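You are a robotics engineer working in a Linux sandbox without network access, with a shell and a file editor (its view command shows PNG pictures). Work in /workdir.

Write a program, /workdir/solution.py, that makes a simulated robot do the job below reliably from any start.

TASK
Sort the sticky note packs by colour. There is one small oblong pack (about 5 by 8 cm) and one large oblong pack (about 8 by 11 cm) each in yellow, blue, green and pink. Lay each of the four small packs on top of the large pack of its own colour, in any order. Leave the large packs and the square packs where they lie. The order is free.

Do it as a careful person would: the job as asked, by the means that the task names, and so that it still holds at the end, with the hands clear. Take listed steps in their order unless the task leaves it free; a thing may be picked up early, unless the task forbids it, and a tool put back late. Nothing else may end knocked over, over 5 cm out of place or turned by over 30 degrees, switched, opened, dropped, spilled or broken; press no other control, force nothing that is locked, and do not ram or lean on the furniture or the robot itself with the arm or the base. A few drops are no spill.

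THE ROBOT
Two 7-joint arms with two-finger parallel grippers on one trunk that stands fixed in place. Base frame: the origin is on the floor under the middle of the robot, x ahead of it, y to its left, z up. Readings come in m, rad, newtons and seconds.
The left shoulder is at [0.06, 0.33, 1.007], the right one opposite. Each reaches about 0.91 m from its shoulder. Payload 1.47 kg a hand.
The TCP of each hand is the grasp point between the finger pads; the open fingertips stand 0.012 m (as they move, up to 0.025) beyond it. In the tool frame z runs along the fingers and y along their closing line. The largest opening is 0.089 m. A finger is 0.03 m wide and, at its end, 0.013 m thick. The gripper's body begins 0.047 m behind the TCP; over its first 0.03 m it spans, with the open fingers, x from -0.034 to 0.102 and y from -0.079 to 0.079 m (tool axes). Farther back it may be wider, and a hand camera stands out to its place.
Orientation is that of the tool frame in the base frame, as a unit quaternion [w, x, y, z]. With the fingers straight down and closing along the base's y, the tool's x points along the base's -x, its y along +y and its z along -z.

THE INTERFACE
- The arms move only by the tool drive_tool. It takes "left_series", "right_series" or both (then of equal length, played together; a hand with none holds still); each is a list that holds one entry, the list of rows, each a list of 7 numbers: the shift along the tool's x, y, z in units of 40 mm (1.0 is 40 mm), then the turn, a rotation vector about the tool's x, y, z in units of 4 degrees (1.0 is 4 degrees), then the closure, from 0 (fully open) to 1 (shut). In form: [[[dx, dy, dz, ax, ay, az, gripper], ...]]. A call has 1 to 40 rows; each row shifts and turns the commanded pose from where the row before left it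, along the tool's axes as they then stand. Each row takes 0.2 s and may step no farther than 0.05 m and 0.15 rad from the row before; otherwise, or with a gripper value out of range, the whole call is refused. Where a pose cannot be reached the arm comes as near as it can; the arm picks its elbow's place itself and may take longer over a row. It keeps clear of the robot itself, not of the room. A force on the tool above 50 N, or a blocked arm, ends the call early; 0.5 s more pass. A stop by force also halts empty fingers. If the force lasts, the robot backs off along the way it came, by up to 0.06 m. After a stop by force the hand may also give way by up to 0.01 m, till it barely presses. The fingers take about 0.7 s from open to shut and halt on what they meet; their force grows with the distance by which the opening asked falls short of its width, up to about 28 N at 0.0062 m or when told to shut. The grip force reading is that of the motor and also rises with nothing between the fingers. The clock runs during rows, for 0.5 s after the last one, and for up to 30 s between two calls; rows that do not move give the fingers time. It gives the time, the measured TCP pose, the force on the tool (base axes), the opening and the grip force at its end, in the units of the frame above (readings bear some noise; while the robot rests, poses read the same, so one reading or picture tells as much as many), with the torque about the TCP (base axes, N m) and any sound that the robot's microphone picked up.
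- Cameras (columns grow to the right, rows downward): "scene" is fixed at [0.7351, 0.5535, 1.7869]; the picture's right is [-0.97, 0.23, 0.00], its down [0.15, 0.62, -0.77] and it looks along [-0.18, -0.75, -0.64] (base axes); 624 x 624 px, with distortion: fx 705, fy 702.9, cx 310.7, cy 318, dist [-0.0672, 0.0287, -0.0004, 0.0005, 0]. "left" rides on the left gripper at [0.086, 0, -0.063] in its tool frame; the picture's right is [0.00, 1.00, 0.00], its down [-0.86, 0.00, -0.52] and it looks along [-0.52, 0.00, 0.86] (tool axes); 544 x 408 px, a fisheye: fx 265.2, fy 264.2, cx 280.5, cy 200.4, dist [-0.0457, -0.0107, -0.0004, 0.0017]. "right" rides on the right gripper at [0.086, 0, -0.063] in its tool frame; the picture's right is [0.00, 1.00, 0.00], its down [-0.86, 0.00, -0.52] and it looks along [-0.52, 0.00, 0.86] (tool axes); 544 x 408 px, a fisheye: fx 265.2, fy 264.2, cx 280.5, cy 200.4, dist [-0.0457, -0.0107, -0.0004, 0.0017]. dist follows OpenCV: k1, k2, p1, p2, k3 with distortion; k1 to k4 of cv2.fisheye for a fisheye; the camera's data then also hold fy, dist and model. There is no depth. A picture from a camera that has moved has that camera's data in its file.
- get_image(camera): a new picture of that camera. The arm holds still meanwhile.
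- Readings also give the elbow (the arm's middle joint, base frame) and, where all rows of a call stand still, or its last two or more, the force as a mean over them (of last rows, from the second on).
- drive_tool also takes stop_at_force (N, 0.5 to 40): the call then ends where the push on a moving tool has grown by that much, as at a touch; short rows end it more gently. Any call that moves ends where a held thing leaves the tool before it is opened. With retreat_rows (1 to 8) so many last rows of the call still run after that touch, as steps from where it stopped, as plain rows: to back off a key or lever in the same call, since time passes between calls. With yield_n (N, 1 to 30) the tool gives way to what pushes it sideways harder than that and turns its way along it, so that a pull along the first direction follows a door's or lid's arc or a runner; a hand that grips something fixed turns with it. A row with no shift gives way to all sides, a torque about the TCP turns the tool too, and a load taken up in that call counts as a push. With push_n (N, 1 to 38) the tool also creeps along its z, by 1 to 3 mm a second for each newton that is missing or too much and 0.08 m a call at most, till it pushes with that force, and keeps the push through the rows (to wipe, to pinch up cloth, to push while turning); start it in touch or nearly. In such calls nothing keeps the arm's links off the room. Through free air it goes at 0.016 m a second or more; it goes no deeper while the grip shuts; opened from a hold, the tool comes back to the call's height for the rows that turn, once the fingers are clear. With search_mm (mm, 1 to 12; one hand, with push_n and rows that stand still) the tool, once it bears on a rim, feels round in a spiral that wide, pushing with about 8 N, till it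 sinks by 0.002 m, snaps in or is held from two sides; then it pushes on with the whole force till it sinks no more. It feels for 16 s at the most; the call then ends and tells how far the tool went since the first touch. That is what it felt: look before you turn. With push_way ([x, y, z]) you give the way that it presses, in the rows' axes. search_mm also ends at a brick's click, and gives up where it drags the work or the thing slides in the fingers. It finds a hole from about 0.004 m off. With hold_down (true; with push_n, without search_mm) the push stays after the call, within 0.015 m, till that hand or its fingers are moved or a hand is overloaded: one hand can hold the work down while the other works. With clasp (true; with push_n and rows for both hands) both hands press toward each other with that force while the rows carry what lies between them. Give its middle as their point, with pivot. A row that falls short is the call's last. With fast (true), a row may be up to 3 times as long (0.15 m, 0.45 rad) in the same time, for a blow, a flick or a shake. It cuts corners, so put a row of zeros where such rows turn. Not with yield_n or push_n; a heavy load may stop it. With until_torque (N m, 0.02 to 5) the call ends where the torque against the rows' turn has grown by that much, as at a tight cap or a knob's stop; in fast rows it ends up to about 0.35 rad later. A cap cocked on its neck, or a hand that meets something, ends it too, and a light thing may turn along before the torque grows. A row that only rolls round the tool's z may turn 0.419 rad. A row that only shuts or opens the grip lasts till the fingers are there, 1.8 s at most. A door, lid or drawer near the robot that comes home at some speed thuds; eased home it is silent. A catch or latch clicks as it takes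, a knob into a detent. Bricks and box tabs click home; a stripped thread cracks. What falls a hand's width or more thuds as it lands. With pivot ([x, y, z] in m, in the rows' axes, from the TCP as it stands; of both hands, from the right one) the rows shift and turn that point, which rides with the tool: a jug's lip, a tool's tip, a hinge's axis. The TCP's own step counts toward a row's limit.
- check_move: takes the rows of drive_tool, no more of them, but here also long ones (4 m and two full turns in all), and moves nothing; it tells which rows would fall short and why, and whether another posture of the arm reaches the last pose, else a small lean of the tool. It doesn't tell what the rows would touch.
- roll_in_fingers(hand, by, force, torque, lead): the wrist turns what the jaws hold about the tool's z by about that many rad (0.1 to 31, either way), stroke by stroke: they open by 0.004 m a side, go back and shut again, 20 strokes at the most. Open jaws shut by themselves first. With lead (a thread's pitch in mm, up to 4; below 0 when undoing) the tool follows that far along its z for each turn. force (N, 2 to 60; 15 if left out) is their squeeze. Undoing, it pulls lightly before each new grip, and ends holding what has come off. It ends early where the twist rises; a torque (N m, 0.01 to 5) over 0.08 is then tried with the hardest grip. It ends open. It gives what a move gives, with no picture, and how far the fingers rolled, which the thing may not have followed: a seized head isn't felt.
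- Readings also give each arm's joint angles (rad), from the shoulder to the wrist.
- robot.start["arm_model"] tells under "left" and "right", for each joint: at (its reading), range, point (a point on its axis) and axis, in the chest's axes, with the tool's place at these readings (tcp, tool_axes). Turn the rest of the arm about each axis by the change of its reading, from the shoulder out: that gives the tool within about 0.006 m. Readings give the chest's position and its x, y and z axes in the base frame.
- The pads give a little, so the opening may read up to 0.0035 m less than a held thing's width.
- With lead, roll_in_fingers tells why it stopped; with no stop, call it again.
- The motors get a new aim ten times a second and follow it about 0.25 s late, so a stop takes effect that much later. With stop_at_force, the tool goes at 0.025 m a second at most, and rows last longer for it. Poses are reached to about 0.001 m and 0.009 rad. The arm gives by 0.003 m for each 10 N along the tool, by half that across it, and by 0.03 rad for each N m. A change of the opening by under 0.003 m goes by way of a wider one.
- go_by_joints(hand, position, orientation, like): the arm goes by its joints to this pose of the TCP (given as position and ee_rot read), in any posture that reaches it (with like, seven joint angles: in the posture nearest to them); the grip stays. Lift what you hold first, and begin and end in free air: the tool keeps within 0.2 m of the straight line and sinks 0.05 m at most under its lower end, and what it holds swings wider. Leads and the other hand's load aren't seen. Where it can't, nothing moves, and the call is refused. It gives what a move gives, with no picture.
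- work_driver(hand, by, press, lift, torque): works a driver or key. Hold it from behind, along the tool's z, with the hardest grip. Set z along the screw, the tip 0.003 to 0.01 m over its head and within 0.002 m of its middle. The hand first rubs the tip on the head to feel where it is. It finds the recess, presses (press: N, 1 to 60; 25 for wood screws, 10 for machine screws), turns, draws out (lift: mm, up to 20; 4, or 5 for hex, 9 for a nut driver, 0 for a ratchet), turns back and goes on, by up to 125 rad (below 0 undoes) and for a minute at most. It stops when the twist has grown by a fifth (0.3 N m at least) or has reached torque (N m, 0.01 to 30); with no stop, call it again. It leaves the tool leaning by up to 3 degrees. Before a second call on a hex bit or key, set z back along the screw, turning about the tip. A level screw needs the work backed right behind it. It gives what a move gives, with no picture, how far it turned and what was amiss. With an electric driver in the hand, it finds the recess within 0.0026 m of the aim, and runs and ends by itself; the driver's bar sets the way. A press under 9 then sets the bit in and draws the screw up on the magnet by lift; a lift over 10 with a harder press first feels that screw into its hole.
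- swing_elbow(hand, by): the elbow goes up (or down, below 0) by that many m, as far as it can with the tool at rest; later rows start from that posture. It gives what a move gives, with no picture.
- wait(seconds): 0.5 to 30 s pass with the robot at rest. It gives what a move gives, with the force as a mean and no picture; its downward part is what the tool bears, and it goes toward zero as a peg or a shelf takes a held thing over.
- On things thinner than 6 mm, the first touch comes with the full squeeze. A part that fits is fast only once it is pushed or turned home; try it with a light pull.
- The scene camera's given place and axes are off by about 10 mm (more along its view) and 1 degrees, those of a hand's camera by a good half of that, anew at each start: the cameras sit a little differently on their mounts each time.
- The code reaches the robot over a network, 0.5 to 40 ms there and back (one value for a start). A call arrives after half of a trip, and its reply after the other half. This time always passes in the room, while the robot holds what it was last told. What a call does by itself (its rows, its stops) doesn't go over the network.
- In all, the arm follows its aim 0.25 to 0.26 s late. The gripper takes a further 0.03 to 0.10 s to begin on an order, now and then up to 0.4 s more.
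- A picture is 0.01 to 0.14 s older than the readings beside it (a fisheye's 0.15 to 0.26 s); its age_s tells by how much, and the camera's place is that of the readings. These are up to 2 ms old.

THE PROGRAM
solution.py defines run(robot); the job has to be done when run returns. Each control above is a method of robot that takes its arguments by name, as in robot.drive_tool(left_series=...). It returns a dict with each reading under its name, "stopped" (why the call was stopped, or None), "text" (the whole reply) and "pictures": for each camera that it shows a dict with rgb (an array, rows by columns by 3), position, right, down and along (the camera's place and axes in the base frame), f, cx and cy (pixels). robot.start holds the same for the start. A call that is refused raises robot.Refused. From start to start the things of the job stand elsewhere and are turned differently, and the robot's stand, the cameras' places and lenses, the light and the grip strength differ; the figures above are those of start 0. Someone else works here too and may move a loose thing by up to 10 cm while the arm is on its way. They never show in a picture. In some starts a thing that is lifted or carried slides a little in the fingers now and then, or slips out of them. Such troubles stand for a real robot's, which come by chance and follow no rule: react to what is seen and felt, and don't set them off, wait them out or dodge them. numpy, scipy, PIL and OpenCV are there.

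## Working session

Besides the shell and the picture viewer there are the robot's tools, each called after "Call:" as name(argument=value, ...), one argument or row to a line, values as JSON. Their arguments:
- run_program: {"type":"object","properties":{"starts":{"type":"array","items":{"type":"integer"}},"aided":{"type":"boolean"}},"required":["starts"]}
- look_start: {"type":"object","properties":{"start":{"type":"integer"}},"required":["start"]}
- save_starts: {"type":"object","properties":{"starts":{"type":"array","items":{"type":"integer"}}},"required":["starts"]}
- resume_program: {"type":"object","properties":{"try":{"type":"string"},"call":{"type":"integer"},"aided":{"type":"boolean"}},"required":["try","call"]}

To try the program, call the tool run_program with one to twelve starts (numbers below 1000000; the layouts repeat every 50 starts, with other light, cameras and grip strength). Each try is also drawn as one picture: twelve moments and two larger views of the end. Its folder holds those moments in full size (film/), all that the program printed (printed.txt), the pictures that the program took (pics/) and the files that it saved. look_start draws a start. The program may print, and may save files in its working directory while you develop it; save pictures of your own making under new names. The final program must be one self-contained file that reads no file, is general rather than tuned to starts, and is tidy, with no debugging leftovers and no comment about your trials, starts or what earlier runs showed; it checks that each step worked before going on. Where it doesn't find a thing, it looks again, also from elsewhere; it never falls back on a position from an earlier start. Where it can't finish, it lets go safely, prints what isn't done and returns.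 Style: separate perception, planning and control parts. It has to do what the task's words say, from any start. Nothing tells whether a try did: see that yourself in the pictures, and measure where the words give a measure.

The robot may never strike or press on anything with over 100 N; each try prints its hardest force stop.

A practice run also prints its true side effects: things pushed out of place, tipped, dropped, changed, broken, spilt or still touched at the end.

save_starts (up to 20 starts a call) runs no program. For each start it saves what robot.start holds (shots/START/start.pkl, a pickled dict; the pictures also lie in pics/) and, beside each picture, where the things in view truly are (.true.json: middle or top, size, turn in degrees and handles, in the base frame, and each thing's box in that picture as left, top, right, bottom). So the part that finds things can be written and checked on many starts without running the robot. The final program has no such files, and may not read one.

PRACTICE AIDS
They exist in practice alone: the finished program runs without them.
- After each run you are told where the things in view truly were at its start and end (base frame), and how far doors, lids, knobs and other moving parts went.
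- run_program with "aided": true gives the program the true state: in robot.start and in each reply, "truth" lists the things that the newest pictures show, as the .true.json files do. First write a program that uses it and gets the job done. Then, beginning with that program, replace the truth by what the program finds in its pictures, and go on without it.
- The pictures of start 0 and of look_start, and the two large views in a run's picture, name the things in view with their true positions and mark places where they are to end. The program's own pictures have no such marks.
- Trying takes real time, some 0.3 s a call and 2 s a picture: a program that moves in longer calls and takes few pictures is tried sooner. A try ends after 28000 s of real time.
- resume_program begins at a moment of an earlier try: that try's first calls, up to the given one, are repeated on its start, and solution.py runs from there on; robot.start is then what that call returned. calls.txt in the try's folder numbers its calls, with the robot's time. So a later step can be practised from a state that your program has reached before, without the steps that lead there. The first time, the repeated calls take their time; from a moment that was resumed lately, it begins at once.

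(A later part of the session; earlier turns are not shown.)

```bash
cd /workdir && ls && wc -l src/*.py && cat src/a_head.py src/b_perception.py
```

```text
build.sh
c_old.py
colstat.py
common.py
devlib.py
ed.py
exp_drop.py
explib.py
hook.py
mk.sh
mk_sk.py
mkset.py
mock.py
mont.py
o0.txt
o1.txt
pics
runs
set.pkl
setlib.py
shots
show.py
showz.py
sk0.pkl
sk1.pkl
solution.py
src
src_v1
src_v2
src_v3
src_v4
src_v5
start0
t_cal.py
t_cal2.py
t_cal5.py
t_dbg.py
t_detect.py
t_drop.py
t_elbow.py
t_expo.py
t_glare.py
t_ik.py
t_j.py
t_lab.py
t_m.py
t_moves.py
t_own.py
t_park.py
t_park2.py
t_ph.py
t_plan.py
t_post.py
t_rim.py
t_sketch.py
t_slip.py
t_stand.py
t_sum.py
t_v.py
t_z.py
tr.sh
view
    67 src/a_head.py
   480 src/b_perception.py
   249 src/c_world.py
   625 src/d_planning.py
   595 src/e_control.py
  2016 total
"""Lay each small sticky note pack on the large pack of its own colour.

Perception  finds the packs and the shelf in the pictures and keeps a map of them.
Planning    picks hands, grasps and paths that are in reach and clear of the room.
Control     moves the arms, checks every step and recovers from slips.

Lengths are in m and angles in rad, in the base frame, unless noted.
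"""
import itertools
from contextlib import suppress
from dataclasses import dataclass, replace

import cv2
import numpy as np
from scipy.optimize import least_squares, linprog
from scipy.spatial.transform import Rotation

HANDS = ("left", "right")
COLOURS = ("yellow", "blue", "green", "pink")
UP = np.array([0.0, 0.0, 1.0])
DEG = np.pi / 180

# The packs: length and width of the coloured top, thickness, and how far the wrapper stands out.
SIZES = {"small": (0.076, 0.051), "square": (0.076, 0.076), "large": (0.102, 0.076)}
THICKNESS = 0.010
WRAPPER = 0.002
BACKING = 0.007
NOMINAL_COUNTER_HEIGHT = 0.92

# The gripper, in the tool frame.
MAX_OPENING = 0.089
FINGER_HALF_WIDTH = 0.015
FINGER_THICKNESS = 0.013
GRIP_WIDTH = SIZES["small"][1] + 2 * WRAPPER


def wrap(angle, period=2 * np.pi):
    return (angle + period / 2) % period - period / 2


def direction(angle):
    return np.array([np.cos(angle), np.sin(angle)])


def bearing(vector):
    return np.arctan2(vector[..., 1], vector[..., 0])


def turned(heading, roll=0.0, pitch=0.0):
    """Axes turned about the vertical, then about their own x, then about their own y."""
    angles = np.array(np.broadcast_arrays(heading, roll, pitch), float)
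    (ch, cr, cp), (sh, sr, sp) = np.cos(angles), np.sin(angles)
    axes = np.array([[ch * cp - sh * sr * sp, -sh * cr, ch * sp + sh * sr * cp],
                     [sh * cp + ch * sr * sp, ch * cr, sh * sp - ch * sr * cp],
                     [-cr * sp, sr, cr * cp]])
    return axes.transpose(*range(2, axes.ndim), 0, 1)


def fingertip_reach(opening):
    """How far the fingertips stand beyond the TCP; they swing forward as they close."""
    link = 0.055
    sine = 0.645 - (MAX_OPENING - opening) / 2 / link
    return 0.0125 + link * (np.sqrt(1 - sine ** 2) - 0.764)


def box_points(xs, ys, zs):
    return np.array(list(itertools.product(xs, ys, zs)), float)


# ======================================================================================
# Perception
# ======================================================================================

OTHER, GLARE, UNSEEN = len(COLOURS), len(COLOURS) + 1, len(COLOURS) + 2
LABELS = {**{colour: index for index, colour in enumerate(COLOURS)}, "white": GLARE}
OVEREXPOSED = 0.95
CORNER_SIGNS = np.array([[1, 1], [-1, 1], [-1, -1], [1, -1]], float)


@dataclass(eq=False)
class Pack:
    """A pack; its pose is the middle of its top face, then heading, roll and pitch."""
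    colour: str
    kind: str
    pose: np.ndarray
    grain: float = np.inf       # size of a pixel on it in the picture that gave the pose
    dragged: float = 0.0        # how far other packs have been slid over it

    @property
    def xy(self):
        return self.pose[:2]

    @property
    def heading(self):
        return self.pose[3]

    @property
    def axes(self):
        return turned(*self.pose[3:])

    @property
    def half(self):
        return np.array(SIZES[self.kind]) / 2

    def on_top(self, local):
        """Points of the top face's plane, given along the pack's length and width."""
        return self.pose[:3] + local @ self.axes[:, :2].T

    def corners(self, margin=0.0):
        return self.on_top(CORNER_SIGNS * (self.half + margin))

    def grid(self, inset=0.004, count=9):
        steps = np.linspace(-1, 1, count)
        return self.on_top(np.array(list(itertools.product(steps, steps))) * (self.half - inset))

    def local(self, points):
        """Points in the pack's own frame."""
        return (points - self.pose[:3]) @ self.axes

    def at(self, pose):
        return replace(self, pose=np.array(pose, float))

    def twin_of(self, other):
        """Whether both must be the same pack; only the square ones come more than once in a colour."""
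        alike = (self.kind, self.colour) == (other.kind, other.colour)
        return alike and (self.kind != "square" or np.linalg.norm(self.xy - other.xy) < 0.06)

    def clashes_with(self, other):
        """Whether both would take up the same room; only small packs ever lie on others."""
        return "small" not in (self.kind, other.kind) and len(self.overlap(other, -0.005)) > 0

    def overlap(self, other, margin=0.0):
        """Corners of the area that both packs cover, seen from above."""
        if np.linalg.norm(self.xy - other.xy) > 0.13 + 2 * margin:
            return np.zeros((0, 2))
        polygon, border = (pack.corners(margin)[:, :2].tolist() for pack in (self, other))
        for (ax, ay), (bx, by) in zip(border, border[1:] + border[:1]):
            depths = [(bx - ax) * (y - ay) - (by - ay) * (x - ax) for x, y in polygon]
            corners, polygon = list(zip(polygon, depths)), []
            for (p, p_depth), (q, q_depth) in zip(corners, corners[1:] + corners[:1]):
                if p_depth > 0:
                    polygon.append(p)
                if (p_depth > 0) != (q_depth > 0):
                    polygon.append([a + (b - a) * p_depth / (p_depth - q_depth) for a, b in zip(p, q)])
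        return np.reshape(polygon, (-1, 2))


def to_hsv(rgb):
    return cv2.split(cv2.cvtColor(rgb, cv2.COLOR_RGB2HSV))


def label_pixels(rgb):
    """The pack colour, OTHER or GLARE, for each pixel of a white-balanced picture."""
    hue, saturation, value = to_hsv(cv2.GaussianBlur(rgb, (3, 3), 0.7))
    chroma = saturation * value
    labels = np.where(value > 0.78, GLARE, OTHER).astype(np.uint8)
    rules = {
        "green": (hue > 62) & (hue < 150) & (saturation > 0.11) & (chroma > 0.06),
        "yellow": (hue > 38) & (hue < 70) & (saturation > 0.33 + np.clip(hue - 58, 0, None) / 80) & (chroma > 0.11),
        "blue": (hue > 170) & (hue < 218) & (saturation > 0.17) & (chroma > 0.105),
        "pink": ((hue > 330) | (hue < 20)) & (saturation > 0.14) & (saturation < 0.56) & (chroma > 0.1),
    }
    overexposed_rules = {       # colours pale there, and yellow and green come to share one hue
        "green": (hue > 68) & (hue < 150) & (saturation > 0.08),
        "yellow": (hue > 38) & (hue < 66) & (saturation > 0.23),
        "blue": (hue > 165) & (hue < 218) & (saturation > 0.08),
        "pink": ((hue > 330) | (hue < 20)) & (saturation > 0.08) & (saturation < 0.56),
    }
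    for colour, rule in rules.items():
        labels[np.where(value > OVEREXPOSED, overexposed_rules[colour], rule & (value > 0.22))] = LABELS[colour]
    return labels


def white_balanced(rgb):
    """The picture with its colour cast taken out, judged by the greyish surfaces; clipped channels stay clipped."""
    rgb = rgb.astype(np.float32) / 255
    pixels = cv2.blur(rgb, (5, 5))[::4, ::4].reshape(-1, 3)
    top, low = pixels.max(1), pixels.min(1)
    grey = pixels[(top > 0.15) & (top < 0.9) & (top - low < 0.35 * top)]
    if len(grey) < 100:
        return rgb
    cast = np.median(grey / grey.mean(1, keepdims=True), axis=0)
    gain = 1 + (1 / cast - 1) * np.clip((1 - rgb) / 0.12, 0, 1)
    return np.clip(rgb * gain, 0, 1).astype(np.float32)


@dataclass(eq=False)
class Mount:
    """How a camera truly sits, against its given place, and how far bright edges bloom (px)."""
    turn: tuple = (0.0, 0.0, 0.0)
    shift: tuple = (0.0, 0.0, 0.0)
    bloom: float = 0.0


class View:
    """One picture with its camera's geometry."""

    def __init__(self, picture, mount, tool=None, opening=None):
        self.rgb = white_balanced(picture["rgb"])
        self.focal = np.array([picture["f"], picture.get("fy", picture["f"])], float)
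        self.centre = np.array([picture["cx"], picture["cy"]], float)
        self.dist = np.array(picture.get("dist", np.zeros(5)), float)
        self.fisheye = picture.get("model") == "fisheye"
        self.given_place = np.array(picture["position"], float)
        u, _, vt = np.linalg.svd(np.array([picture["right"], picture["down"], picture["along"]]).T)
        self.given_axes = u @ vt
        self.set_mount(mount)
        self.labels = label_pixels(self.rgb)
        if self.fisheye:
            self._hide_lens_rim()
        if tool is not None:
            self._hide_gripper(*tool, opening)

    def set_mount(self, mount):
        self.mount = mount
        self.axes = self.given_axes @ Rotation.from_rotvec(mount.turn).as_matrix()
        self.place = self.given_place + self.given_axes @ mount.shift

    def _hide_lens_rim(self):
        rows, columns = np.indices(self.labels.shape)
        radius = np.hypot(columns - self.centre[0], rows - self.centre[1])
        self.labels[radius > 0.97 * self.focal[0]] = UNSEEN

    def _hide_gripper(self, position, axes, opening):
        inner, tip = opening / 2, fingertip_reach(opening)
        parts = [box_points([-0.038, 0.038], [y, y + 0.02], [-0.06, -0.036]) for y in np.arange(-0.06, 0.05, 0.02)]
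        for side in (-1, 1):
            parts += [box_points([-0.016, 0.016], side * np.r_[inner, inner + 0.015], [-0.03, tip + 0.001]),
                      box_points([-0.02, 0.02], side * np.r_[inner - 0.004, inner + 0.03], [-0.045, tip - 0.03]),
                      box_points([-0.012, 0.012], side * np.r_[inner, 0.09], [-0.06, -0.025])]
        for part in parts:
            outline = cv2.convexHull(np.int32(self.project(position + part @ axes.T)))
            cv2.fillConvexPoly(self.labels, outline, UNSEEN)
            cv2.polylines(self.labels, [outline], True, UNSEEN, 3)

    def _distort(self, flat):
        k1, k2, p1, p2, k3 = self.dist
        x, y = flat[..., 0], flat[..., 1]
        r2 = x * x + y * y
        gain = 1 + r2 * (k1 + r2 * (k2 + r2 * k3))
        return np.stack([x * gain + 2 * p1 * x * y + p2 * (r2 + 2 * x * x),
                         y * gain + p1 * (r2 + 2 * y * y) + 2 * p2 * x * y], axis=-1)

    def _fisheye_gain(self, angle):
        return np.polyval([*self.dist[3::-1], 1.0], angle ** 2)

    def project(self, points):
        seen = (points - self.place) @ self.axes
        if self.fisheye:
            radius = np.maximum(np.linalg.norm(seen[..., :2], axis=-1, keepdims=True), 1e-9)
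            angle = np.minimum(np.arctan2(radius, seen[..., 2:]), 1.6)
            flat = seen[..., :2] / radius * angle * self._fisheye_gain(angle)
        else:
            flat = self._distort(np.clip(seen[..., :2] / np.maximum(seen[..., 2:], 1e-3), -1.5, 1.5))
        return flat * self.focal + self.centre

    def rays(self, pixels):
        """Unit rays through pixels, in the camera's own axes."""
        flat = (pixels - self.centre) / self.focal
        if self.fisheye:
            radius = np.maximum(np.linalg.norm(flat, axis=-1, keepdims=True), 1e-9)
            angle = radius
            for _ in range(10):
                angle = np.minimum(radius / self._fisheye_gain(angle), 1.6)
            return np.concatenate([flat / radius * np.sin(angle), np.cos(angle)], axis=-1)
        guess = flat
        for _ in range(10):
            guess = guess + flat - self._distort(guess)
        rays = np.concatenate([guess, np.ones_like(guess[..., :1])], axis=-1)
        return rays / np.linalg.norm(rays, axis=-1, keepdims=True)

    def on_level(self, pixels, height):
        """Where the rays through pixels meet a level plane."""
        rays = self.rays(pixels) @ self.axes.T
        return self.place + rays * (height - self.place[2]) / np.minimum(rays[..., 2:], -0.02)

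    def sample(self, points):
        """Colours and labels at points in space."""
        pixels = self.project(points).astype(np.float32)
        maps = pixels.reshape(-1, pixels.shape[-2], 2)
        colours = cv2.remap(self.rgb, maps, None, cv2.INTER_LINEAR, borderMode=cv2.BORDER_REPLICATE)
        labels = cv2.remap(self.labels, maps, None, cv2.INTER_NEAREST, borderValue=UNSEEN)
        return colours.reshape(points.shape), labels.reshape(points.shape[:-1])

    def grain(self, point):
        """Length that one pixel covers on a level surface at this point, the worse way."""
        offset = point - self.place
        return (offset @ offset) / max(-offset[2], 1e-3) / self.focal[0]


# ---- fitting a pack's pose to the edges of its top face ------------------------------

EDGE_SAMPLES = 10
# How far a fit may stray from its guess, for a pack that lies
FLAT = np.array([0.02, 0.02, 1e-4, 0.3, 1e-3, 1e-3])        # on the counter,
PROPPED = np.array([0.02, 0.02, 5e-4, 0.3, 0.015, 0.015])   # on known packs,
LEVEL = np.array([0.05, 0.05, 0.008, 0.3, 0.012, 0.012])    # level at a doubtful height,
LEANING = np.array([0.02, 0.02, 0.003, 0.3, 0.07, 0.07])    # on something unknown,
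GRIPPED = np.array([0.006, 0.006, 0.004, 0.02, 0.03, 0.1])  # or between the fingers.


@dataclass
class Edges:
    """Points found on a pack's outline in one view."""
    view: View
    rays: np.ndarray        # in the camera's axes
    sides: np.ndarray       # the side that each ray belongs to
    visible: np.ndarray     # how many samples of each side were in sight

    def misfit(self, pack):
        """How far outside the pack's outline each point lies, in pixels."""
        corners = (pack.corners() - self.view.place) @ self.view.axes
        a, b = corners, corners[[1, 2, 3, 0]]
        normals = a[:, [1, 2, 0]] * b[:, [2, 0, 1]] - a[:, [2, 0, 1]] * b[:, [1, 2, 0]]
        normals /= np.sqrt((normals ** 2).sum(axis=1, keepdims=True))
        return np.sum(normals[self.sides] * self.rays, axis=1) * self.view.focal[0] - self.view.mount.bloom


def find_edges(view, pack, reach, covers=()):
    """Search across each side of the top face, from the inside, for the first clear change of colour."""
    grain = np.linalg.norm(pack.pose[:3] - view.place) / view.focal[0]
    step = grain / 2
    count = int(max(reach / step, 4)) + 4
    across = np.arange(-count, count + 1) * step
    starts = CORNER_SIGNS * pack.half
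    spans = np.roll(starts, -1, axis=0) - starts
    along = spans / np.linalg.norm(spans, axis=1, keepdims=True)
    outward = np.stack([along[:, 1], -along[:, 0]], axis=1)
    feet = starts[:, None] + np.linspace(0.08, 0.92, EDGE_SAMPLES)[None, :, None] * spans[:, None]
    lines = feet[:, :, None] + across[None, None, :, None] * outward[:, None, None]
    samples = [view.sample(pack.on_top(lines + shift * along[:, None, None])) for shift in (0, -0.0015, 0.0015)]
    colours, labels = np.mean([s[0] for s in samples], axis=0), samples[0][1]

    in_sight = (labels[:, :, count - 4:count + 5] != UNSEEN).all(axis=2)
    for cover in covers:
        in_sight &= ~hidden_by(view, cover, pack.on_top(feet))
    change = np.linalg.norm(colours[:, :, 2:] - colours[:, :, :-2], axis=3)
    change /= np.linalg.norm(colours[:, :, :count].mean(axis=2), axis=2)[..., None] + 0.05
    middle = change[:, :, 1:-1]
    peaks = (middle >= change[:, :, :-2]) & (middle > change[:, :, 2:])
    peaks &= middle > np.maximum(0.3 * middle.max(axis=2, keepdims=True), 0.018)
    inside = np.isin(labels, (LABELS[pack.colour], GLARE))
    peaks[:, :, :2] = False
    peaks[:, :, 2:] &= inside[:, :, :-6] & (labels[:, :, 6:] != UNSEEN)

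    sides, spots = np.nonzero(in_sight & peaks.any(axis=2))
    first = peaks[sides, spots].argmax(axis=1)
    before, peak, after = (change[sides, spots, first + k] for k in range(3))
    offset = across[first + 2] + step * (before - after) / (2 * (before - 2 * peak + after) - 1e-9)
    points = pack.on_top(feet[sides, spots] + offset[:, None] * outward[sides])
    rays = (points - view.place) @ view.axes
    return Edges(view, rays / np.linalg.norm(rays, axis=1, keepdims=True), sides, in_sight.sum(axis=1))


def hidden_by(view, cover, points):
    """Which points the camera cannot see because another pack is in the way."""
    eye, targets = cover.local(view.place), cover.local(points)
    hidden = np.zeros(points.shape[:-1], bool)
    for level in (0.0, -THICKNESS):
        share = (eye[2] - level) / np.maximum(eye[2] - targets[..., 2], 1e-6)
        crossing = eye[:2] + share[..., None] * (targets[..., :2] - eye[:2])
        hidden |= (share < 1.02) & (np.abs(crossing) < cover.half + 0.004).all(axis=-1)
    return hidden


class Fit:
    """A pack's pose together with the evidence for it."""

    def __init__(self, pack, edges):
        self.pack, self.edges = pack, edges
        pixel = np.linalg.norm(pack.pose[:3] - edges.view.place) / edges.view.focal[0]
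        misfit = np.abs(edges.misfit(pack)) / np.hypot(1.1, 0.001 / pixel)
        self.supporting = edges.rays[misfit < 1] @ edges.view.axes.T
        support = np.bincount(edges.sides[misfit < 1], minlength=4)
        self.score = np.clip(1 - misfit ** 2, 0, None).sum() / max(edges.visible.sum(), 1)
        self.agreement = support.sum() / max(edges.visible.sum(), 1)
        # Firm: enough of the outline shows to fix the pose of a pack of known size.
        self.firm = self.agreement > 0.6 and (support >= 3).sum() >= 3 and support.sum() >= 18
        # Complete: all four sides show, so the size is beyond doubt too.
        self.complete = self.agreement > 0.7 and support.min() >= 3

    def stands_out_from(self, packs):
        """Whether the evidence is more than the outlines of other packs of the same colour."""
        place, own = self.edges.view.place, np.ones(len(self.supporting), bool)
        for other in (p for p in packs if p.colour == self.pack.colour):
            spots = place + self.supporting * (other.pose[2] - place[2]) / self.supporting[:, 2:]
            beyond = (np.abs(other.local(spots)[:, :2]) - other.half).max(axis=1)
            own &= (beyond < -0.003) | (beyond > BACKING)
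        return own.sum() >= 8


def softened(misfit, tolerance):
    """Residuals whose squares grow only slowly beyond the tolerance, so that stray edges count for little."""
    return np.sign(misfit) * np.sqrt(np.log1p((misfit / tolerance) ** 2))


def fit_pack(view, guess, leeway, covers=(), reaches=(0.006, 0.003, 0.0015)):
    """Move a guessed pack until its outline lies on the edges in the picture."""
    pack = guess
    for reach in reaches:
        edges = find_edges(view, pack, reach, covers)
        if len(edges.sides) < 8:
            break
        tolerance = max(0.5, 0.25 * reach / view.grain(pack.pose[:3]))

        def residuals(stray):
            return np.r_[softened(edges.misfit(guess.at(guess.pose + stray * leeway)), tolerance), stray]

        stray = least_squares(residuals, (pack.pose - guess.pose) / leeway, method="lm", max_nfev=100,
                              xtol=1e-4, ftol=1e-4).x
        pack = guess.at(guess.pose + stray * leeway)
    pack = replace(pack, grain=view.grain(pack.pose[:3]))
    return Fit(pack, edges)


# ---- searching for packs -------------------------------------------------------------

CELL = 0.0015


def level_grid(centre, height, half, cell, heading=0.0):
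    steps = np.arange(-round(half / cell), round(half / cell) + 1) * cell
    u, v = np.meshgrid(steps, steps)
    axes = turned(heading)
    return np.r_[centre[:2], height] + u[..., None] * axes[:, 0] + v[..., None] * axes[:, 1]


class Patch:
    """A part of a view, redrawn as seen from straight above, for finding rectangles of one colour."""

    def __init__(self, view, colour, centre, height, half):
        self.colour = colour
        self.points = level_grid(centre, height, half, CELL)
        self.rgb, self.labels = view.sample(self.points)
        self.own = self.labels == LABELS[colour]
        self.free = self.own.copy()                         # not yet put down to any pack
        self.fresh_edges = np.ones(self.own.shape, bool)    # not on the outline of a known pack
        self.view = view
        self.span = int(np.clip(round(view.grain(np.r_[centre[:2], height]) / CELL), 1, 3))

    def explain(self, pack):
        """Put down to a known pack the area that it covers in the picture."""
        top = pack.corners()
        outlines = []
        for corners in (top, np.r_[top, top - THICKNESS * pack.axes[:, 2]]):
            rays = corners - self.view.place
            spots = self.view.place + rays * (self.points[0, 0, 2] - self.view.place[2]) / rays[:, 2:]
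            outlines.append(cv2.convexHull(np.int32(np.round((spots - self.points[0, 0])[:, :2] / CELL))))
        mask = np.zeros(self.own.shape, np.uint8)
        cv2.fillConvexPoly(mask, outlines[1], 1)
        cv2.polylines(mask, outlines[1:], True, 1, 2 * self.span + 1)
        self.free &= mask == 0
        cv2.fillConvexPoly(mask, outlines[0], 0)
        cv2.polylines(mask, outlines, True, 1, 2 * self.span + 1)
        self.fresh_edges &= mask == 0

    def free_area(self):
        return cv2.erode(self.free.astype(np.uint8), np.ones((3, 3), np.uint8)).sum() * CELL ** 2

    def best_rectangle(self, kinds):
        """The pack whose outline best lies on edges and whose inside takes up most of the free colour."""
        size = self.own.shape[0]
        worth = np.select([self.own, self.labels == OTHER], [0.0, -1.5], -0.15)
        free_cells = np.clip(self.free.sum(), *(np.prod(SIZES[kind]) / CELL ** 2 for kind in ("small", "large")))
        layers = np.dstack([worth, self.fresh_edges, self.labels != UNSEEN, self.free]).astype(np.float32)
        brightness = np.linalg.norm(np.median(self.rgb[self.own], axis=0))
        best_score, best = 0.1, None
        for heading in np.arange(0, 90, 4) * DEG:
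            warp = cv2.getRotationMatrix2D(((size - 1) / 2,) * 2, heading / DEG, 1)
            rgb = cv2.warpAffine(self.rgb, warp, (size, size), borderMode=cv2.BORDER_REPLICATE)
            worth, fresh, seen, free = cv2.split(cv2.warpAffine(layers, warp, (size, size), borderValue=(-1, 0, 0, 0)))
            edges = []
            for axis in (1, 0):
                step = np.roll(rgb, self.span, axis) - np.roll(rgb, -self.span, axis)
                contrast = np.sqrt(np.einsum("ijk,ijk->ij", step, step)) / brightness
                edges.append(np.where(seen > 0.99, contrast / (contrast + 0.12) * (0.4 + 0.6 * fresh), 0.3))
            for kind, crosswise in itertools.product(kinds, (0, 1)):
                dx, dy = np.roll(np.round(np.array(SIZES[kind]) / 2 / CELL).astype(int), crosswise)
                upright = cv2.blur(edges[0].astype(np.float32), (1, 2 * dy - 3))
                level = cv2.blur(edges[1].astype(np.float32), (2 * dx - 3, 1))
                score = (np.roll(upright, dx, 1) + np.roll(upright, -dx, 1)
                         + np.roll(level, dy, 0) + np.roll(level, -dy, 0)) / 4
                score += cv2.blur(worth + free * np.float32(2.4 * dx * dy / free_cells), (2 * dx - 3, 2 * dy - 3))
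                score = score[dy:size - dy, dx:size - dx]
                row, column = np.unravel_index(score.argmax(), score.shape)
                if score[row, column] > best_score:
                    offset = (np.array([column + dx, row + dy, 0]) - [(size - 1) / 2, (size - 1) / 2, 0]) * CELL
                    middle = self.points[size // 2, size // 2] + turned(heading) @ offset
                    pose = np.r_[middle, heading + crosswise * np.pi / 2, 0, 0]
                    best_score, best = score[row, column], Pack(self.colour, kind, pose)
        return best


def colour_blobs(view, height, max_grain):
    """Colour, middle and half size of each patch of pack colour, or of white, that could lie on the counter."""
    for colour, label in LABELS.items():
        mask = cv2.morphologyEx(np.uint8(view.labels == label), cv2.MORPH_OPEN, np.ones((3, 3), np.uint8))
        for outline in cv2.findContours(mask, cv2.RETR_EXTERNAL, cv2.CHAIN_APPROX_NONE)[0]:
            spots = view.on_level(outline[:, 0].astype(float), height)
            low, high = spots.min(axis=0), spots.max(axis=0)
            middle, half = (low + high) / 2, (high - low).max() / 2
            area = cv2.contourArea(np.float32(spots[:, :2]))
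            if area > (2e-3 if colour == "white" else 5e-4) and half < 0.16 and view.grain(middle) < max_grain:
                yield colour, middle, half


def rim_colour(view, pack):
    """The colour of a pack whose top is overexposed to white, told by the dimmer rim round it; None if unclear."""
    corners = np.array([pack.corners(margin) for margin in np.linspace(-0.005, 0.005, 21)])
    rings = np.concatenate(np.linspace(corners, np.roll(corners, 1, axis=1), 14)[1:-1], axis=1)
    hue, saturation, value = to_hsv(view.sample(rings)[0])
    chroma = np.where(value < OVEREXPOSED, saturation * value, 0)
    hues = np.take_along_axis(hue, chroma.argmax(axis=0)[None], axis=0)[0, chroma.max(axis=0) > 0.07]
    greenish = hues[(hues > 38) & (hues < 130)]
    votes = {"pink": np.sum((hues > 335) | (hues < 20)), "blue": np.sum((hues > 165) & (hues < 220))}
    if len(greenish):
        top_saturation = np.median(to_hsv(view.sample(pack.grid()[None])[0])[1])
        votes["green" if np.median(greenish) > 58 + 40 * top_saturation else "yellow"] = len(greenish)
    colour = max(votes, key=votes.get)
    return colour if votes[colour] > 0.4 * rings.shape[1] else None


def detect_packs(view, height, known=(), max_grain=0.006):
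    """Fits of the packs in a view that the known ones do not account for."""
    found = []
    for colour, middle, half in colour_blobs(view, height, max_grain):
        patch = Patch(view, colour, middle, height, max(half + 0.03, 0.085))
        patch.free &= (np.abs(patch.points - middle)[..., :2] < half + 0.01).all(axis=2)
        for pack in [*known, *(fit.pack for fit in found)]:
            if np.linalg.norm(pack.xy - middle[:2]) < 0.3:
                patch.explain(pack)
        while patch.free_area() > 4e-4:
            area, guess = patch.free_area(), patch.best_rectangle(SIZES)
            if guess is not None and colour == "white":
                guess.colour = rim_colour(view, guess)
            if guess is None or guess.colour is None:
                break
            leeways = [LEVEL, LEANING] if guess.kind == "small" else [LEVEL]
            fits = (fit_pack(view, guess, leeway) for leeway in leeways)
            fit = next((fit for fit in fits if fit.complete), None)
            if fit is None:
                break
            patch.explain(fit.pack)
            if patch.free_area() > area - 3e-4:
                break
            found.append(fit)
    return found
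```

```bash
cd /workdir && cat src/c_world.py
```

```text
def merge_sightings(packs):
    """One pack for each thing seen; where sightings disagree, the sharpest one counts."""
    merged = []
    for pack in sorted(packs, key=lambda p: p.grain):
        rivals = [p for p in merged if p.colour == pack.colour]
        if not any(np.linalg.norm(p.xy - pack.xy) < 0.06 or p.kind == pack.kind != "square" for p in rivals):
            merged.append(pack)
    return merged


def calibrate(views, height, height_doubt):
    """The mount of a hand camera and the counter's height, from several views of the same flat packs."""
    sightings = [[fit.pack for fit in detect_packs(view, height + THICKNESS, max_grain=0.003)] for view in views]
    seen = merge_sightings(itertools.chain(*sightings))
    marks = [p for p in seen if not any(len(p.overlap(q, WRAPPER)) for q in seen if q is not p)]
    tracks = []
    for mark in marks:
        track = []
        for view, packs in zip(views, sightings):
            for pack in packs:
                if (pack.colour, pack.kind) == (mark.colour, mark.kind) and np.linalg.norm(pack.xy - mark.xy) < 0.04:
                    quarter_turns = round((mark.heading - pack.heading) / (np.pi / 2))
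                    level = np.r_[pack.pose[:3], pack.heading + quarter_turns * np.pi / 2, 0, 0]
                    track.append(fit_pack(view, pack.at(level), LEVEL).edges)
        if len(track) >= 2:
            tracks.append((mark, track))
    if len(tracks) < 2:
        return None
    doubt = np.r_[[0.012] * 3, [0.005] * 3, 0.3, height_doubt]

    def unpack(x):
        mount, level = Mount(*np.split(x[:6] * doubt[:6], 2), x[6] * doubt[6]), height + x[7] * doubt[7]
        for view in views:
            view.set_mount(mount)
        poses = [[*(mark.xy + 0.01 * stray[:2]), level + THICKNESS, mark.heading + 0.1 * stray[2], 0, 0]
                 for (mark, _), stray in zip(tracks, x[8:].reshape(-1, 3))]
        return mount, level, poses

    def misfit(x):
        packs = [mark.at(pose) for (mark, _), pose in zip(tracks, unpack(x)[2])]
        return np.concatenate([edges.misfit(pack) for pack, (_, track) in zip(packs, tracks) for edges in track])

    def residuals(x, tolerance):
        return np.r_[x[:8], softened(misfit(x), tolerance)]

    x = np.zeros(8 + 3 * len(tracks))
    for tolerance in (3.0, 0.6):
        x = least_squares(residuals, x, args=(tolerance,), max_nfev=30, ftol=1e-5).x
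    return unpack(x)[:2] if np.median(np.abs(misfit(x))) < 0.6 else None


class Shelf:
    """The fixtures round the packs, placed by the row of large packs that lies along the back panel.

    'Along' counts from the raised neighbouring shelf at the row's end, 'depth' from the back panel.
    """
    SAFE_DEPTH = 0.24       # a pack whose middle is within this depth lies well on the shelf
    FRONT = 0.33            # nothing of the shelving stands out farther than this
    STEP_HEIGHT = 0.052     # the neighbouring shelf,
    GOODS = (0.03, 0.125)   # how far back on it its goods begin, and their height
    DISPLAY_HEIGHT = 0.30   # what stands on the shelf beyond the packs

    def __init__(self, packs, doubt):
        self.doubt = doubt
        row = np.array([p.xy for p in packs if p.kind == "large"])
        along = self._line_through(row)
        middle = row.mean(axis=0)
        if sum((p.xy - middle) @ along for p in packs if p.kind != "large") < 0:
            along = -along
        inward = np.array([along[1], -along[0]])
        self.along_axis, self.inward = along, inward * np.sign(inward @ middle)
        corners = np.concatenate([p.corners(WRAPPER)[:, :2] for p in packs])
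        self.panel = (corners @ self.inward).max()
        self.start = (corners @ along).min() - 0.008
        self.length = max(self.along(corners).max(), *(self.along(p.xy) + 0.25 for p in packs if p.kind != "square"))
        outside = np.array([p.xy for p in packs if self.depth(p.xy) > self.SAFE_DEPTH + 0.02]).reshape(-1, 2)
        self.table_start = self.along(outside).min(initial=self.length)
        self.table_depth = self.depth(outside).max(initial=self.SAFE_DEPTH)

    @staticmethod
    def _line_through(points):
        """Direction of a row in which one pack may be out of line."""
        groups = [np.array(g) for g in itertools.combinations(points, min(3, len(points)))]
        fits = [np.linalg.svd(g - g.mean(axis=0))[1:] for g in groups]
        return min(fits, key=lambda fit: (fit[0][1] + 0.003) / fit[0][0])[1][0]

    @property
    def facing(self):
        return bearing(self.inward)

    def along(self, points):
        return points[..., :2] @ self.along_axis - self.start

    def depth(self, points):
        return self.panel - points[..., :2] @ self.inward

    def point(self, along, depth):
        return (self.start + along) * self.along_axis + (self.panel - depth) * self.inward

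    def carries(self, points):
        """Whether a pack let go here would land on the shelf or on the table that joins it."""
        along, depth = self.along(points), self.depth(points)
        on_table = (along > self.table_start - 0.005) & (depth < self.table_depth + 0.02)
        return (along > 0) & (along < self.length) & ((depth < self.SAFE_DEPTH) | on_table)

    def clearance(self, points, counter):
        """Distance of points from the back panel and from what stands at both ends of the shelf."""
        along, depth, height = self.along(points), self.depth(points), points[..., 2] - counter
        front = depth - self.FRONT
        step = np.maximum(along, height - self.STEP_HEIGHT)
        goods = np.maximum(along + self.GOODS[0], height - self.GOODS[1])
        display = np.maximum(self.length - along, height - self.DISPLAY_HEIGHT)
        return np.minimum(depth, np.maximum(front, np.minimum.reduce([step, goods, display]))) - self.doubt


class World:
    """The map: the counter's height, the shelf and the packs as last seen."""
    SHARP = 0.0026          # coarser views than this change nothing in the map

    def __init__(self):
        self.height = NOMINAL_COUNTER_HEIGHT
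        self.shelf = None
        self.packs = []

    def find(self, kind, colour):
        return next((p for p in self.packs if (p.kind, p.colour) == (kind, colour)), None)

    def others(self, pack):
        return [p for p in self.packs if p is not pack]

    def above(self, pack, among=None):
        """The packs that lie on this one."""
        among = self.others(pack) if among is None else among
        return [p for p in among if p.pose[2] > pack.pose[2] + 0.002 and len(p.overlap(pack))]

    def resting(self, pack, among, margin=WRAPPER):
        """The pack as it would settle at its place, on the counter and on the packs under it."""
        props = [np.c_[pack.corners(WRAPPER)[:, :2], np.full(4, self.height)]]
        for other in among if pack.kind == "small" else []:
            spots = pack.overlap(other, margin)
            normal = other.axes[:, 2]
            props.append(np.c_[spots, other.pose[2] - (spots - other.xy) @ normal[:2] / normal[2]])
        props = np.concatenate(props)
        if len(props) == 4:
            return pack.at([*pack.xy, self.height + THICKNESS, pack.heading, 0, 0])
        spots = (props[:, :2] - pack.xy) @ turned(pack.heading)[:2, :2]
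        floor, slope_x, slope_y = linprog([1, 0, 0], -np.c_[np.ones(len(spots)), spots], -props[:, 2],
                                          bounds=(None, None)).x
        return pack.at([*pack.xy, floor + THICKNESS, pack.heading, np.arctan(slope_y), -np.arctan(slope_x)])

    def refit(self, view, pack, among, held=()):
        """Fit a pack near its known place, allowing for what it lies on and what lies on it."""
        near = [p for p in among if np.linalg.norm(p.xy - pack.xy) < 0.15]
        covers = [p for p in near if p.kind == "small" and p.pose[2] > pack.pose[2] + 0.002]
        under = [p for p in near if p not in covers and len(p.overlap(pack, BACKING))]
        covers += held
        if pack.kind != "small":
            return fit_pack(view, self.resting(pack, []), FLAT, covers)
        fits = []
        for margin in (WRAPPER, 0.0, 0.004):        # the packs' true outlines are known only roughly
            guess = self.resting(fits[0].pack if fits and fits[0].firm else pack, under, margin)
            if all(np.abs(guess.pose - fit.pack.pose)[4:].max() > 0.035 for fit in fits):
                raised = guess.pose[2] > self.height + 1.1 * THICKNESS
                fits.append(fit_pack(view, guess, PROPPED if raised else FLAT, covers))
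        best = max(fits, key=lambda fit: fit.score)
        if not best.firm:
            free = fit_pack(view, pack, LEANING, covers)
            best = free if free.complete else best
        return best

    def presence(self, view, pack, among, held=()):
        """The share of a pack's top that is in sight, and the shares of that with its own colour and with another."""
        points = pack.grid()
        labels = view.sample(points)[1]
        in_sight = labels != UNSEEN
        for cover in [*self.above(pack, among), *held]:
            in_sight &= ~hidden_by(view, cover, points)
        own = in_sight & np.isin(labels, (LABELS[pack.colour], GLARE))
        foreign = in_sight & (labels < OTHER) & ~own
        return in_sight.mean(), own.sum() / max(in_sight.sum(), 1), foreign.sum() / max(in_sight.sum(), 1)

    def is_there(self, view, fit, among, held=()):
        """Whether a fitted pack shows its colour and, if it may lie on others, edges of its own."""
        _, own, foreign = self.presence(view, fit.pack, among, held)
        if fit.pack.kind == "small":
            return own > 0.85 and fit.stands_out_from(among)
        return own > 0.1 and own + foreign > 0.85

    def update(self, view, held=()):
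        """Bring the map up to date with a view; returns the packs that it confirms."""
        confirmed, doubtful = [], []
        for pack in sorted(self.packs, key=lambda p: -p.pose[2]):
            others = self.others(pack)
            in_sight, own, foreign = self.presence(view, pack, others, held)
            if view.grain(pack.pose[:3]) > self.SHARP or in_sight < 0.3:
                continue
            fit = self.refit(view, pack, others, held)
            if fit.firm and self.is_there(view, fit, others, held):
                moved = np.linalg.norm(fit.pack.corners() - pack.corners(), axis=1).max() > 0.004
                if fit.pack.grain < (2.5 if moved else 1.3) * pack.grain:
                    pack.pose, pack.grain = fit.pack.pose, fit.pack.grain
                confirmed.append(pack)
            elif own < 0.1 or own + foreign < 0.8:      # another colour may be a pack that has come to lie on it
                self.packs.remove(pack)
            elif in_sight > 0.7:
                doubtful.append(pack)
        certain = [p for p in self.packs if p not in doubtful]
        for fit in detect_packs(view, self.height + THICKNESS, [*certain, *held], self.SHARP):
            pack = next((p for p in doubtful if p.twin_of(fit.pack) and p not in confirmed), fit.pack)
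            rest = self.others(pack)
            seen = self.refit(view, fit.pack, rest, held).pack
            if self.holds(seen) and not any(seen.twin_of(p) or seen.clashes_with(p) for p in [*rest, *held]):
                pack.pose, pack.grain = seen.pose, seen.grain
                self.packs = rest + [pack]
                confirmed.append(pack)
        return confirmed

    def holds(self, pack):
        """Whether a pack could lie at this place at all."""
        shelf = self.shelf
        return shelf.depth(pack.xy) > -shelf.doubt and shelf.along(pack.xy) > -shelf.doubt

    def recover(self, view, colour, near):
        """Find a small pack that lies partly or wholly on other packs, even on its own colour."""
        fits = []
        for lift in (0.003, 0.010):
            patch = Patch(view, colour, near, self.height + THICKNESS + lift, 0.16)
            if patch.own.sum() * CELL ** 2 < 0.002:
                continue
            for pack in self.packs:
                if np.linalg.norm(pack.xy - near[:2]) < 0.25:
                    patch.explain(pack)
            guess = patch.best_rectangle(["small"])
            if guess is not None:
                fits.append(self.refit(view, self.resting(guess, self.packs), self.packs))
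        fits = [fit for fit in fits if fit.complete and self.holds(fit.pack) and self.is_there(view, fit, self.packs)]
        if fits:
            self.packs.append(max(fits, key=lambda fit: fit.agreement).pack)
        return bool(fits)

    def stack_error(self, colour):
        """How far the small pack's middle is from the large one's; infinite unless it lies flat on it."""
        small, large = self.find("small", colour), self.find("large", colour)
        if small is None or large is None:
            return np.inf
        flat = abs(small.pose[2] - large.pose[2] - THICKNESS) < 0.005 and small.axes[2, 2] > np.cos(7 * DEG)
        return np.linalg.norm(small.xy - large.xy) if flat else np.inf
```

```bash
cd /workdir && sed -n 1,330p src/e_control.py
```

```text
# ======================================================================================
# Control
# ======================================================================================

class Setback(Exception):
    """A step did not go as planned; the job goes on from what the cameras show."""


class Slipped(Setback):
    """The pack has left the fingers."""


class Arm:
    """One arm with its gripper and camera."""
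    ROW_TIME, ROW_SHIFT, ROW_TURN, MAX_ROWS = 0.2, 0.04, 4 * DEG, 40
    TOUCH_FORCE, SLIDE_FORCE = 3.0, 5.0
    DRIFT = 25 * DEG            # of a joint from the natural posture: beyond it the elbow sinks or the wrist flips

    def __init__(self, robot, hand):
        self.robot, self.hand = robot, hand
        self.reading = robot.start
        self.reach = Reach(robot.start["arm_model"][hand], robot.start["chest position"])
        self.joints = Joints(robot.start["arm_model"][hand], robot.start["chest position"])
        self.mount = Mount()
        self.calibrated = False
        self.closure = 0.0
        self.grip = None
        self.aim = self.pose

    def frame(self):
        w, x, y, z = self.reading[f"{self.hand}_ee_rot"]
        return np.array(self.reading[f"{self.hand}_position"]), Rotation.from_quat([x, y, z, w]).as_matrix()

    @property
    def angles(self):
        return np.array(self.reading[f"{self.hand}_joint angles"])

    @property
    def pose(self):
        """The measured tool pose; its heading tells which way round the wrist is turned."""
        pose = tool_pose(*self.frame())
        wound = self.reach.azimuth(pose) - self.reach.sense * self.angles[6]
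        pose[3] = wound + wrap(pose[3] - wound)
        return pose

    @property
    def opening(self):
        return self.reading[f"{self.hand}_opening"]

    @property
    def gripping(self):
        """Whether the fingers are as far apart as a small pack is wide."""
        return abs(self.opening - GRIP_WIDTH - 0.003) < 0.008

    def _rows(self, poses):
        positions, axes = tool_frame(np.concatenate([[self.aim], poses]))
        back = np.swapaxes(axes[:-1], 1, 2)
        shifts = np.einsum("nij,nj->ni", back, np.diff(positions, axis=0)) / self.ROW_SHIFT
        turns = Rotation.from_matrix(back @ axes[1:]).as_rotvec() / self.ROW_TURN
        return np.c_[shifts, turns, np.full(len(poses), self.closure)].tolist()

    def can_follow(self, path):
        """Ask the robot whether it can follow a path without meeting itself.

        A joint that would come to its end is no hindrance, as the arm is straightened on the way.
        """
        poses = interpolate([self.aim, *path], 0.08, 0.3)
        if len(poses) > self.MAX_ROWS:
            poses = np.array(path)
        try:
            answer = self.robot.check_move(**{f"{self.hand}_series": [self._rows(poses)]})["text"]
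        except self.robot.Refused:
            return False
        return "fall short" not in answer or "at its end" in answer

    def _check(self, reply):
        """Take in the robot's reply to a move, and see that a held pack is still there."""
        self.reading = reply
        if self.grip is not None and (not self.gripping or "left the tool" in (reply["stopped"] or "")):
            self.grip, self.aim = None, self.pose
            raise Slipped("the pack slipped out of the fingers")

    def _drive(self, poses, **options):
        """Pass through poses, one a row; returns why the robot stopped early, if it did."""
        for part in np.array_split(poses, -(-len(poses) // self.MAX_ROWS)):
            try:
                self._check(self.robot.drive_tool(**{f"{self.hand}_series": [self._rows(part)]}, **options))
            except self.robot.Refused as refusal:
                raise Setback(f"a move was refused: {refusal}") from refusal
            stopped = self.reading["stopped"]
            lag = self.pose - part[-1]
            lag[3] = wrap(lag[3])
            miss = max(np.linalg.norm(lag[:3]), 0.15 * np.abs(lag[3:]).max())
            self.aim = part[-1] + (lag if stopped or miss > 0.005 or "push_n" in options else 0.3 * lag)
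            if stopped or miss > 0.015:
                return stopped or "the arm fell short"
        return None

    def _steps(self, path, speed):
        return interpolate([self.aim, *path], speed * self.ROW_TIME, min(0.13, 2 * speed))

    def move(self, path, speed, **options):
        stopped = self._drive(self._steps(path, speed), **options)
        if stopped:
            raise Setback(stopped)

    def straighten(self):
        """Bring the arm back to its natural posture, with the tool at rest in free air."""
        for _ in range(8):
            natural = self.reach.posture(self.pose).angles
            posture = self.joints.toward(self.angles, natural)
            if np.abs(self.angles - natural).max() < self.DRIFT / 2 or np.abs(posture - self.angles).max() < 3 * DEG:
                return
            try:
                self._check(self.robot.go_by_joints(hand=self.hand, like=posture.tolist(),
                                                    position=self.reading[f"{self.hand}_position"],
                                                    orientation=self.reading[f"{self.hand}_ee_rot"]))
            except self.robot.Refused:
                self._check(self.robot.swing_elbow(hand=self.hand, by=0.2))
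            self.aim = self.pose
            if self.reading["stopped"]:
                raise Setback(self.reading["stopped"])

    def travel(self, path, speed):
        """Move through free air, with a halt to straighten the arm wherever it would drift."""
        poses = self._steps(path, speed)
        while len(poses):
            count = self.joints.rows_until_drift(self.angles, poses, self.reach.posture(poses).angles, self.DRIFT)
            stopped = self._drive(poses[:max(count, 2)])
            if stopped:
                raise Setback(stopped)
            self.straighten()
            poses = poses[max(count, 2):]

    def feel_down(self, pose):
        """Go slowly to a pose; returns whether the tool touched something on the way."""
        stopped = self._drive(self._steps([pose], 0.011), stop_at_force=self.TOUCH_FORCE)
        if stopped and "force" not in stopped:
            raise Setback(stopped)
        return stopped is not None

    def slide_to(self, pose):
        down = tool_frame(self.aim)[1].T @ -UP
        self.move([pose], 0.025, push_n=self.SLIDE_FORCE, push_way=down.tolist())

    def choose_opening(self, opening):
        """Set the opening that the fingers take during the next move."""
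        self.closure = float(np.clip(1 - opening / MAX_OPENING, 0, 1))

    def set_fingers(self, opening):
        self.choose_opening(opening)
        self._drive(self.aim[None])

    def look(self):
        self.reading = self.robot.wait(seconds=0.5)
        picture = self.robot.get_image(camera=self.hand)["pictures"][self.hand]
        return View(picture, self.mount, self.frame(), self.opening)


class Job:
    ROUNDS = 3
    ATTEMPTS = 24           # for one pack in one round
    SURVEY_HEIGHT = 0.36    # of the camera above the counter
    CLOSE_HEIGHT = 0.2
    NEAT = 0.010            # a small pack whose middle is farther from its large pack's is laid again;
    SECURE = 0.02           # if that cannot be done, it still lies securely up to here

    def __init__(self, robot):
        self.robot = robot
        self.world = World()
        self.arms = {hand: Arm(robot, hand) for hand in HANDS}
        self.planner = Planner(self.world, {hand: arm.reach for hand, arm in self.arms.items()})
        self.active = None
        self.last_seen = {}
        self.done = set()

    # ---- moving ----

    def travel(self, arm, goal, opening=None):
        if opening is not None:
            arm.choose_opening(opening)
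        arm.straighten()
        for path in self.planner.clear_paths(arm.hand, self.planner.travel_paths(arm.hand, arm.aim, goal)):
            if arm.can_follow(path):
                return arm.travel(path[1:], 0.2)
        raise Setback("no clear way there")

    def park(self, arm):
        rest = self.planner.rest(arm.hand)
        if np.linalg.norm(arm.aim[:3] - rest[:3]) > 0.03:
            self.travel(arm, rest, MAX_OPENING)

    def make_room_for(self, arm):
        with suppress(Setback):
            self.park(next(other for other in self.arms.values() if other is not arm))
        self.active = arm.hand

    def use(self, hand):
        """Make a hand the working one: the other gets out of its way, and its camera is calibrated once."""
        arm = self.arms[hand]
        self.make_room_for(arm)
        if not arm.calibrated:
            self.calibrate(arm)
        return arm

    # ---- looking ----

    def view_from(self, arm, target, height, **wishes):
        for _, pose in self.planner.viewpoints(arm.hand, target, height, **wishes):
            try:
                self.travel(arm, pose, MAX_OPENING)
            except Setback:
                continue
            return arm.look()
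        raise Setback("no place to look from")

    def look_at(self, target, height, **wishes):
        """A view of a spot, by the working hand unless the other is much better placed."""
        def cost(hand):
            options = self.planner.viewpoints(hand, target, height, **wishes)
            return options[0][0] + 1.5 * (hand != self.active) if options else np.inf
        return self.view_from(self.use(min(HANDS, key=cost)), target, height, **wishes)

    def observe(self, view, held=()):
        """Update the map with a view; returns the packs that it confirms."""
        confirmed = self.world.update(view, held)
        self.last_seen.update({(p.kind, p.colour): p.xy.copy() for p in self.world.packs})
        return confirmed

    def scene_view(self):
        return View(self.robot.get_image(camera="scene")["pictures"]["scene"], Mount())

    def calibrate(self, arm):
        """Learn how the hand's camera sits, from three differently turned views of the same packs."""
        spots = np.array([p.xy for p in self.world.packs])
        crowds = [spots[np.linalg.norm(spots - spot, axis=1) < 0.25] for spot in spots]
        crowds.sort(key=lambda crowd: abs(np.linalg.norm(crowd.mean(axis=0) - arm.reach.shoulder[:2]) - 0.55)
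                    - 0.03 * len(crowd))
        sense = 1 if arm.aim[3] > arm.reach.azimuth(arm.aim) else -1
        views = []
        for crowd in crowds[:3]:
            for turn, lean, height in ((60, 15, 0.30), (-45, 30, 0.27), (0, 48, 0.33)):
                with suppress(Setback):
                    views.append(self.view_from(arm, crowd.mean(axis=0), height,
                                                turn=sense * turn * DEG, lean=lean * DEG))
            if len(views) >= 3 and self.fit_mount(arm, views):
                return views
        raise Setback(f"the {arm.hand} camera could not be calibrated")

    def fit_mount(self, arm, views):
        """Fit a hand camera's mount to its views; the first camera also gives the counter's height."""
        first = not any(other.calibrated for other in self.arms.values() if other is not arm)
        result = calibrate(views, self.world.height, 0.004 if first else 0.0)
        if result is not None:
            arm.mount, self.world.height = result
            arm.calibrated = True
        for view in views:
            view.set_mount(arm.mount)
        return result is not None

    def sketch(self):
        """A rough map from the first pictures; if they show too little, from new ones with the hands drawn in."""
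        pictures, top = self.robot.start["pictures"], self.world.height + THICKNESS
        views = [View(pictures["scene"], Mount())]
        views += [View(pictures[hand], arm.mount, arm.frame(), arm.opening) for hand, arm in self.arms.items()]
        sightings = []
        for lift in (None, 0.0, 0.08):
            if lift is not None:
                for arm in self.arms.values():
                    arm.travel([np.r_[moved(self.planner.rest(arm.hand), up=lift)[:3], arm.aim[3:]]], 0.2)
                views = [self.scene_view()] + [arm.look() for arm in self.arms.values()]
            for view in views:
                sightings += [fit.pack for fit in detect_packs(view, top)]
                packs = self.main_group(merge_sightings(sightings))
                if sum(p.kind == "large" for p in packs) >= 3 and len(packs) >= 8:
                    self.world.packs, self.world.shelf = packs, Shelf(packs, doubt=0.06)
                    return
        raise Setback("the row of large packs is not to be seen")

    @staticmethod
    def main_group(packs):
        """The packs without stray look-alikes far from the others."""
        return [p for p in packs if sum(np.linalg.norm(p.xy - q.xy) < 0.24 for q in packs) > 1]

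    def survey(self):
        """Map the packs and the shelf with a calibrated hand camera."""
        self.sketch()
        world = self.world
        hints = world.packs
        spots = [p.xy for p in hints if p.kind != "square"]
        hints = [p for p in hints if min(np.linalg.norm(p.xy - spot) for spot in spots) < 0.22]
        arm = min(self.arms.values(), key=lambda a: sum(np.linalg.norm(s - a.reach.shoulder[:2]) ** 4 for s in spots))
        self.make_room_for(arm)
        views = self.calibrate(arm)
        while spots:
            end = min(spots, key=world.shelf.along)
            crowd = [s for s in spots if np.linalg.norm(s - end) < 0.32]
            spots = [s for s in spots if np.linalg.norm(s - end) >= 0.32]
            with suppress(Setback):
                views.append(self.look_at(np.mean(crowd, axis=0), self.SURVEY_HEIGHT))
        self.fit_mount(arm, [view for view in views if view.mount is arm.mount])
        world.packs = []
        for view in views:
            self.observe(view)
        for hint in hints:
            if not any(p.colour == hint.colour and np.linalg.norm(p.xy - hint.xy) < 0.07 for p in world.packs):
                with suppress(Setback):
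                    self.observe(self.look_at(hint.xy, self.SURVEY_HEIGHT))
        for kind, colour in itertools.product(("large", "small"), COLOURS):
            self.locate(kind, colour)
        if sum(p.kind == "large" for p in world.packs) < 2:
            raise Setback("the row of large packs is not to be seen")
        world.packs = self.main_group(world.packs)
        world.shelf = Shelf(world.packs, doubt=0.0)

    def search_views(self, kind, colour):
        """Views in which to look for a missing pack: near its last place, where the scene camera hints, everywhere."""
        shelf, near = self.world.shelf, self.last_seen.get((kind, colour))
        close = self.CLOSE_HEIGHT if shelf.doubt == 0 else self.SURVEY_HEIGHT
        plan = [] if near is None else [(near, close, 0.0), (near, close, 0.1), (near, close, -0.1), (near, 0.3, 0.0)]
        for target, height, aside in plan:
            yield target, dict(height=height, aside=aside)
        for fit in detect_packs(self.scene_view(), self.world.height + THICKNESS):
            if (fit.pack.kind, fit.pack.colour) == (kind, colour) and self.world.holds(fit.pack):
                yield fit.pack.xy, dict(height=close)
        for along, depth in itertools.product(np.arange(0.12, shelf.length, 0.24), np.arange(0.14, 0.7, 0.24)):
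            if depth < shelf.FRONT or along > shelf.table_start - 0.12:
                yield shelf.point(along, depth), dict(height=0.27)
```

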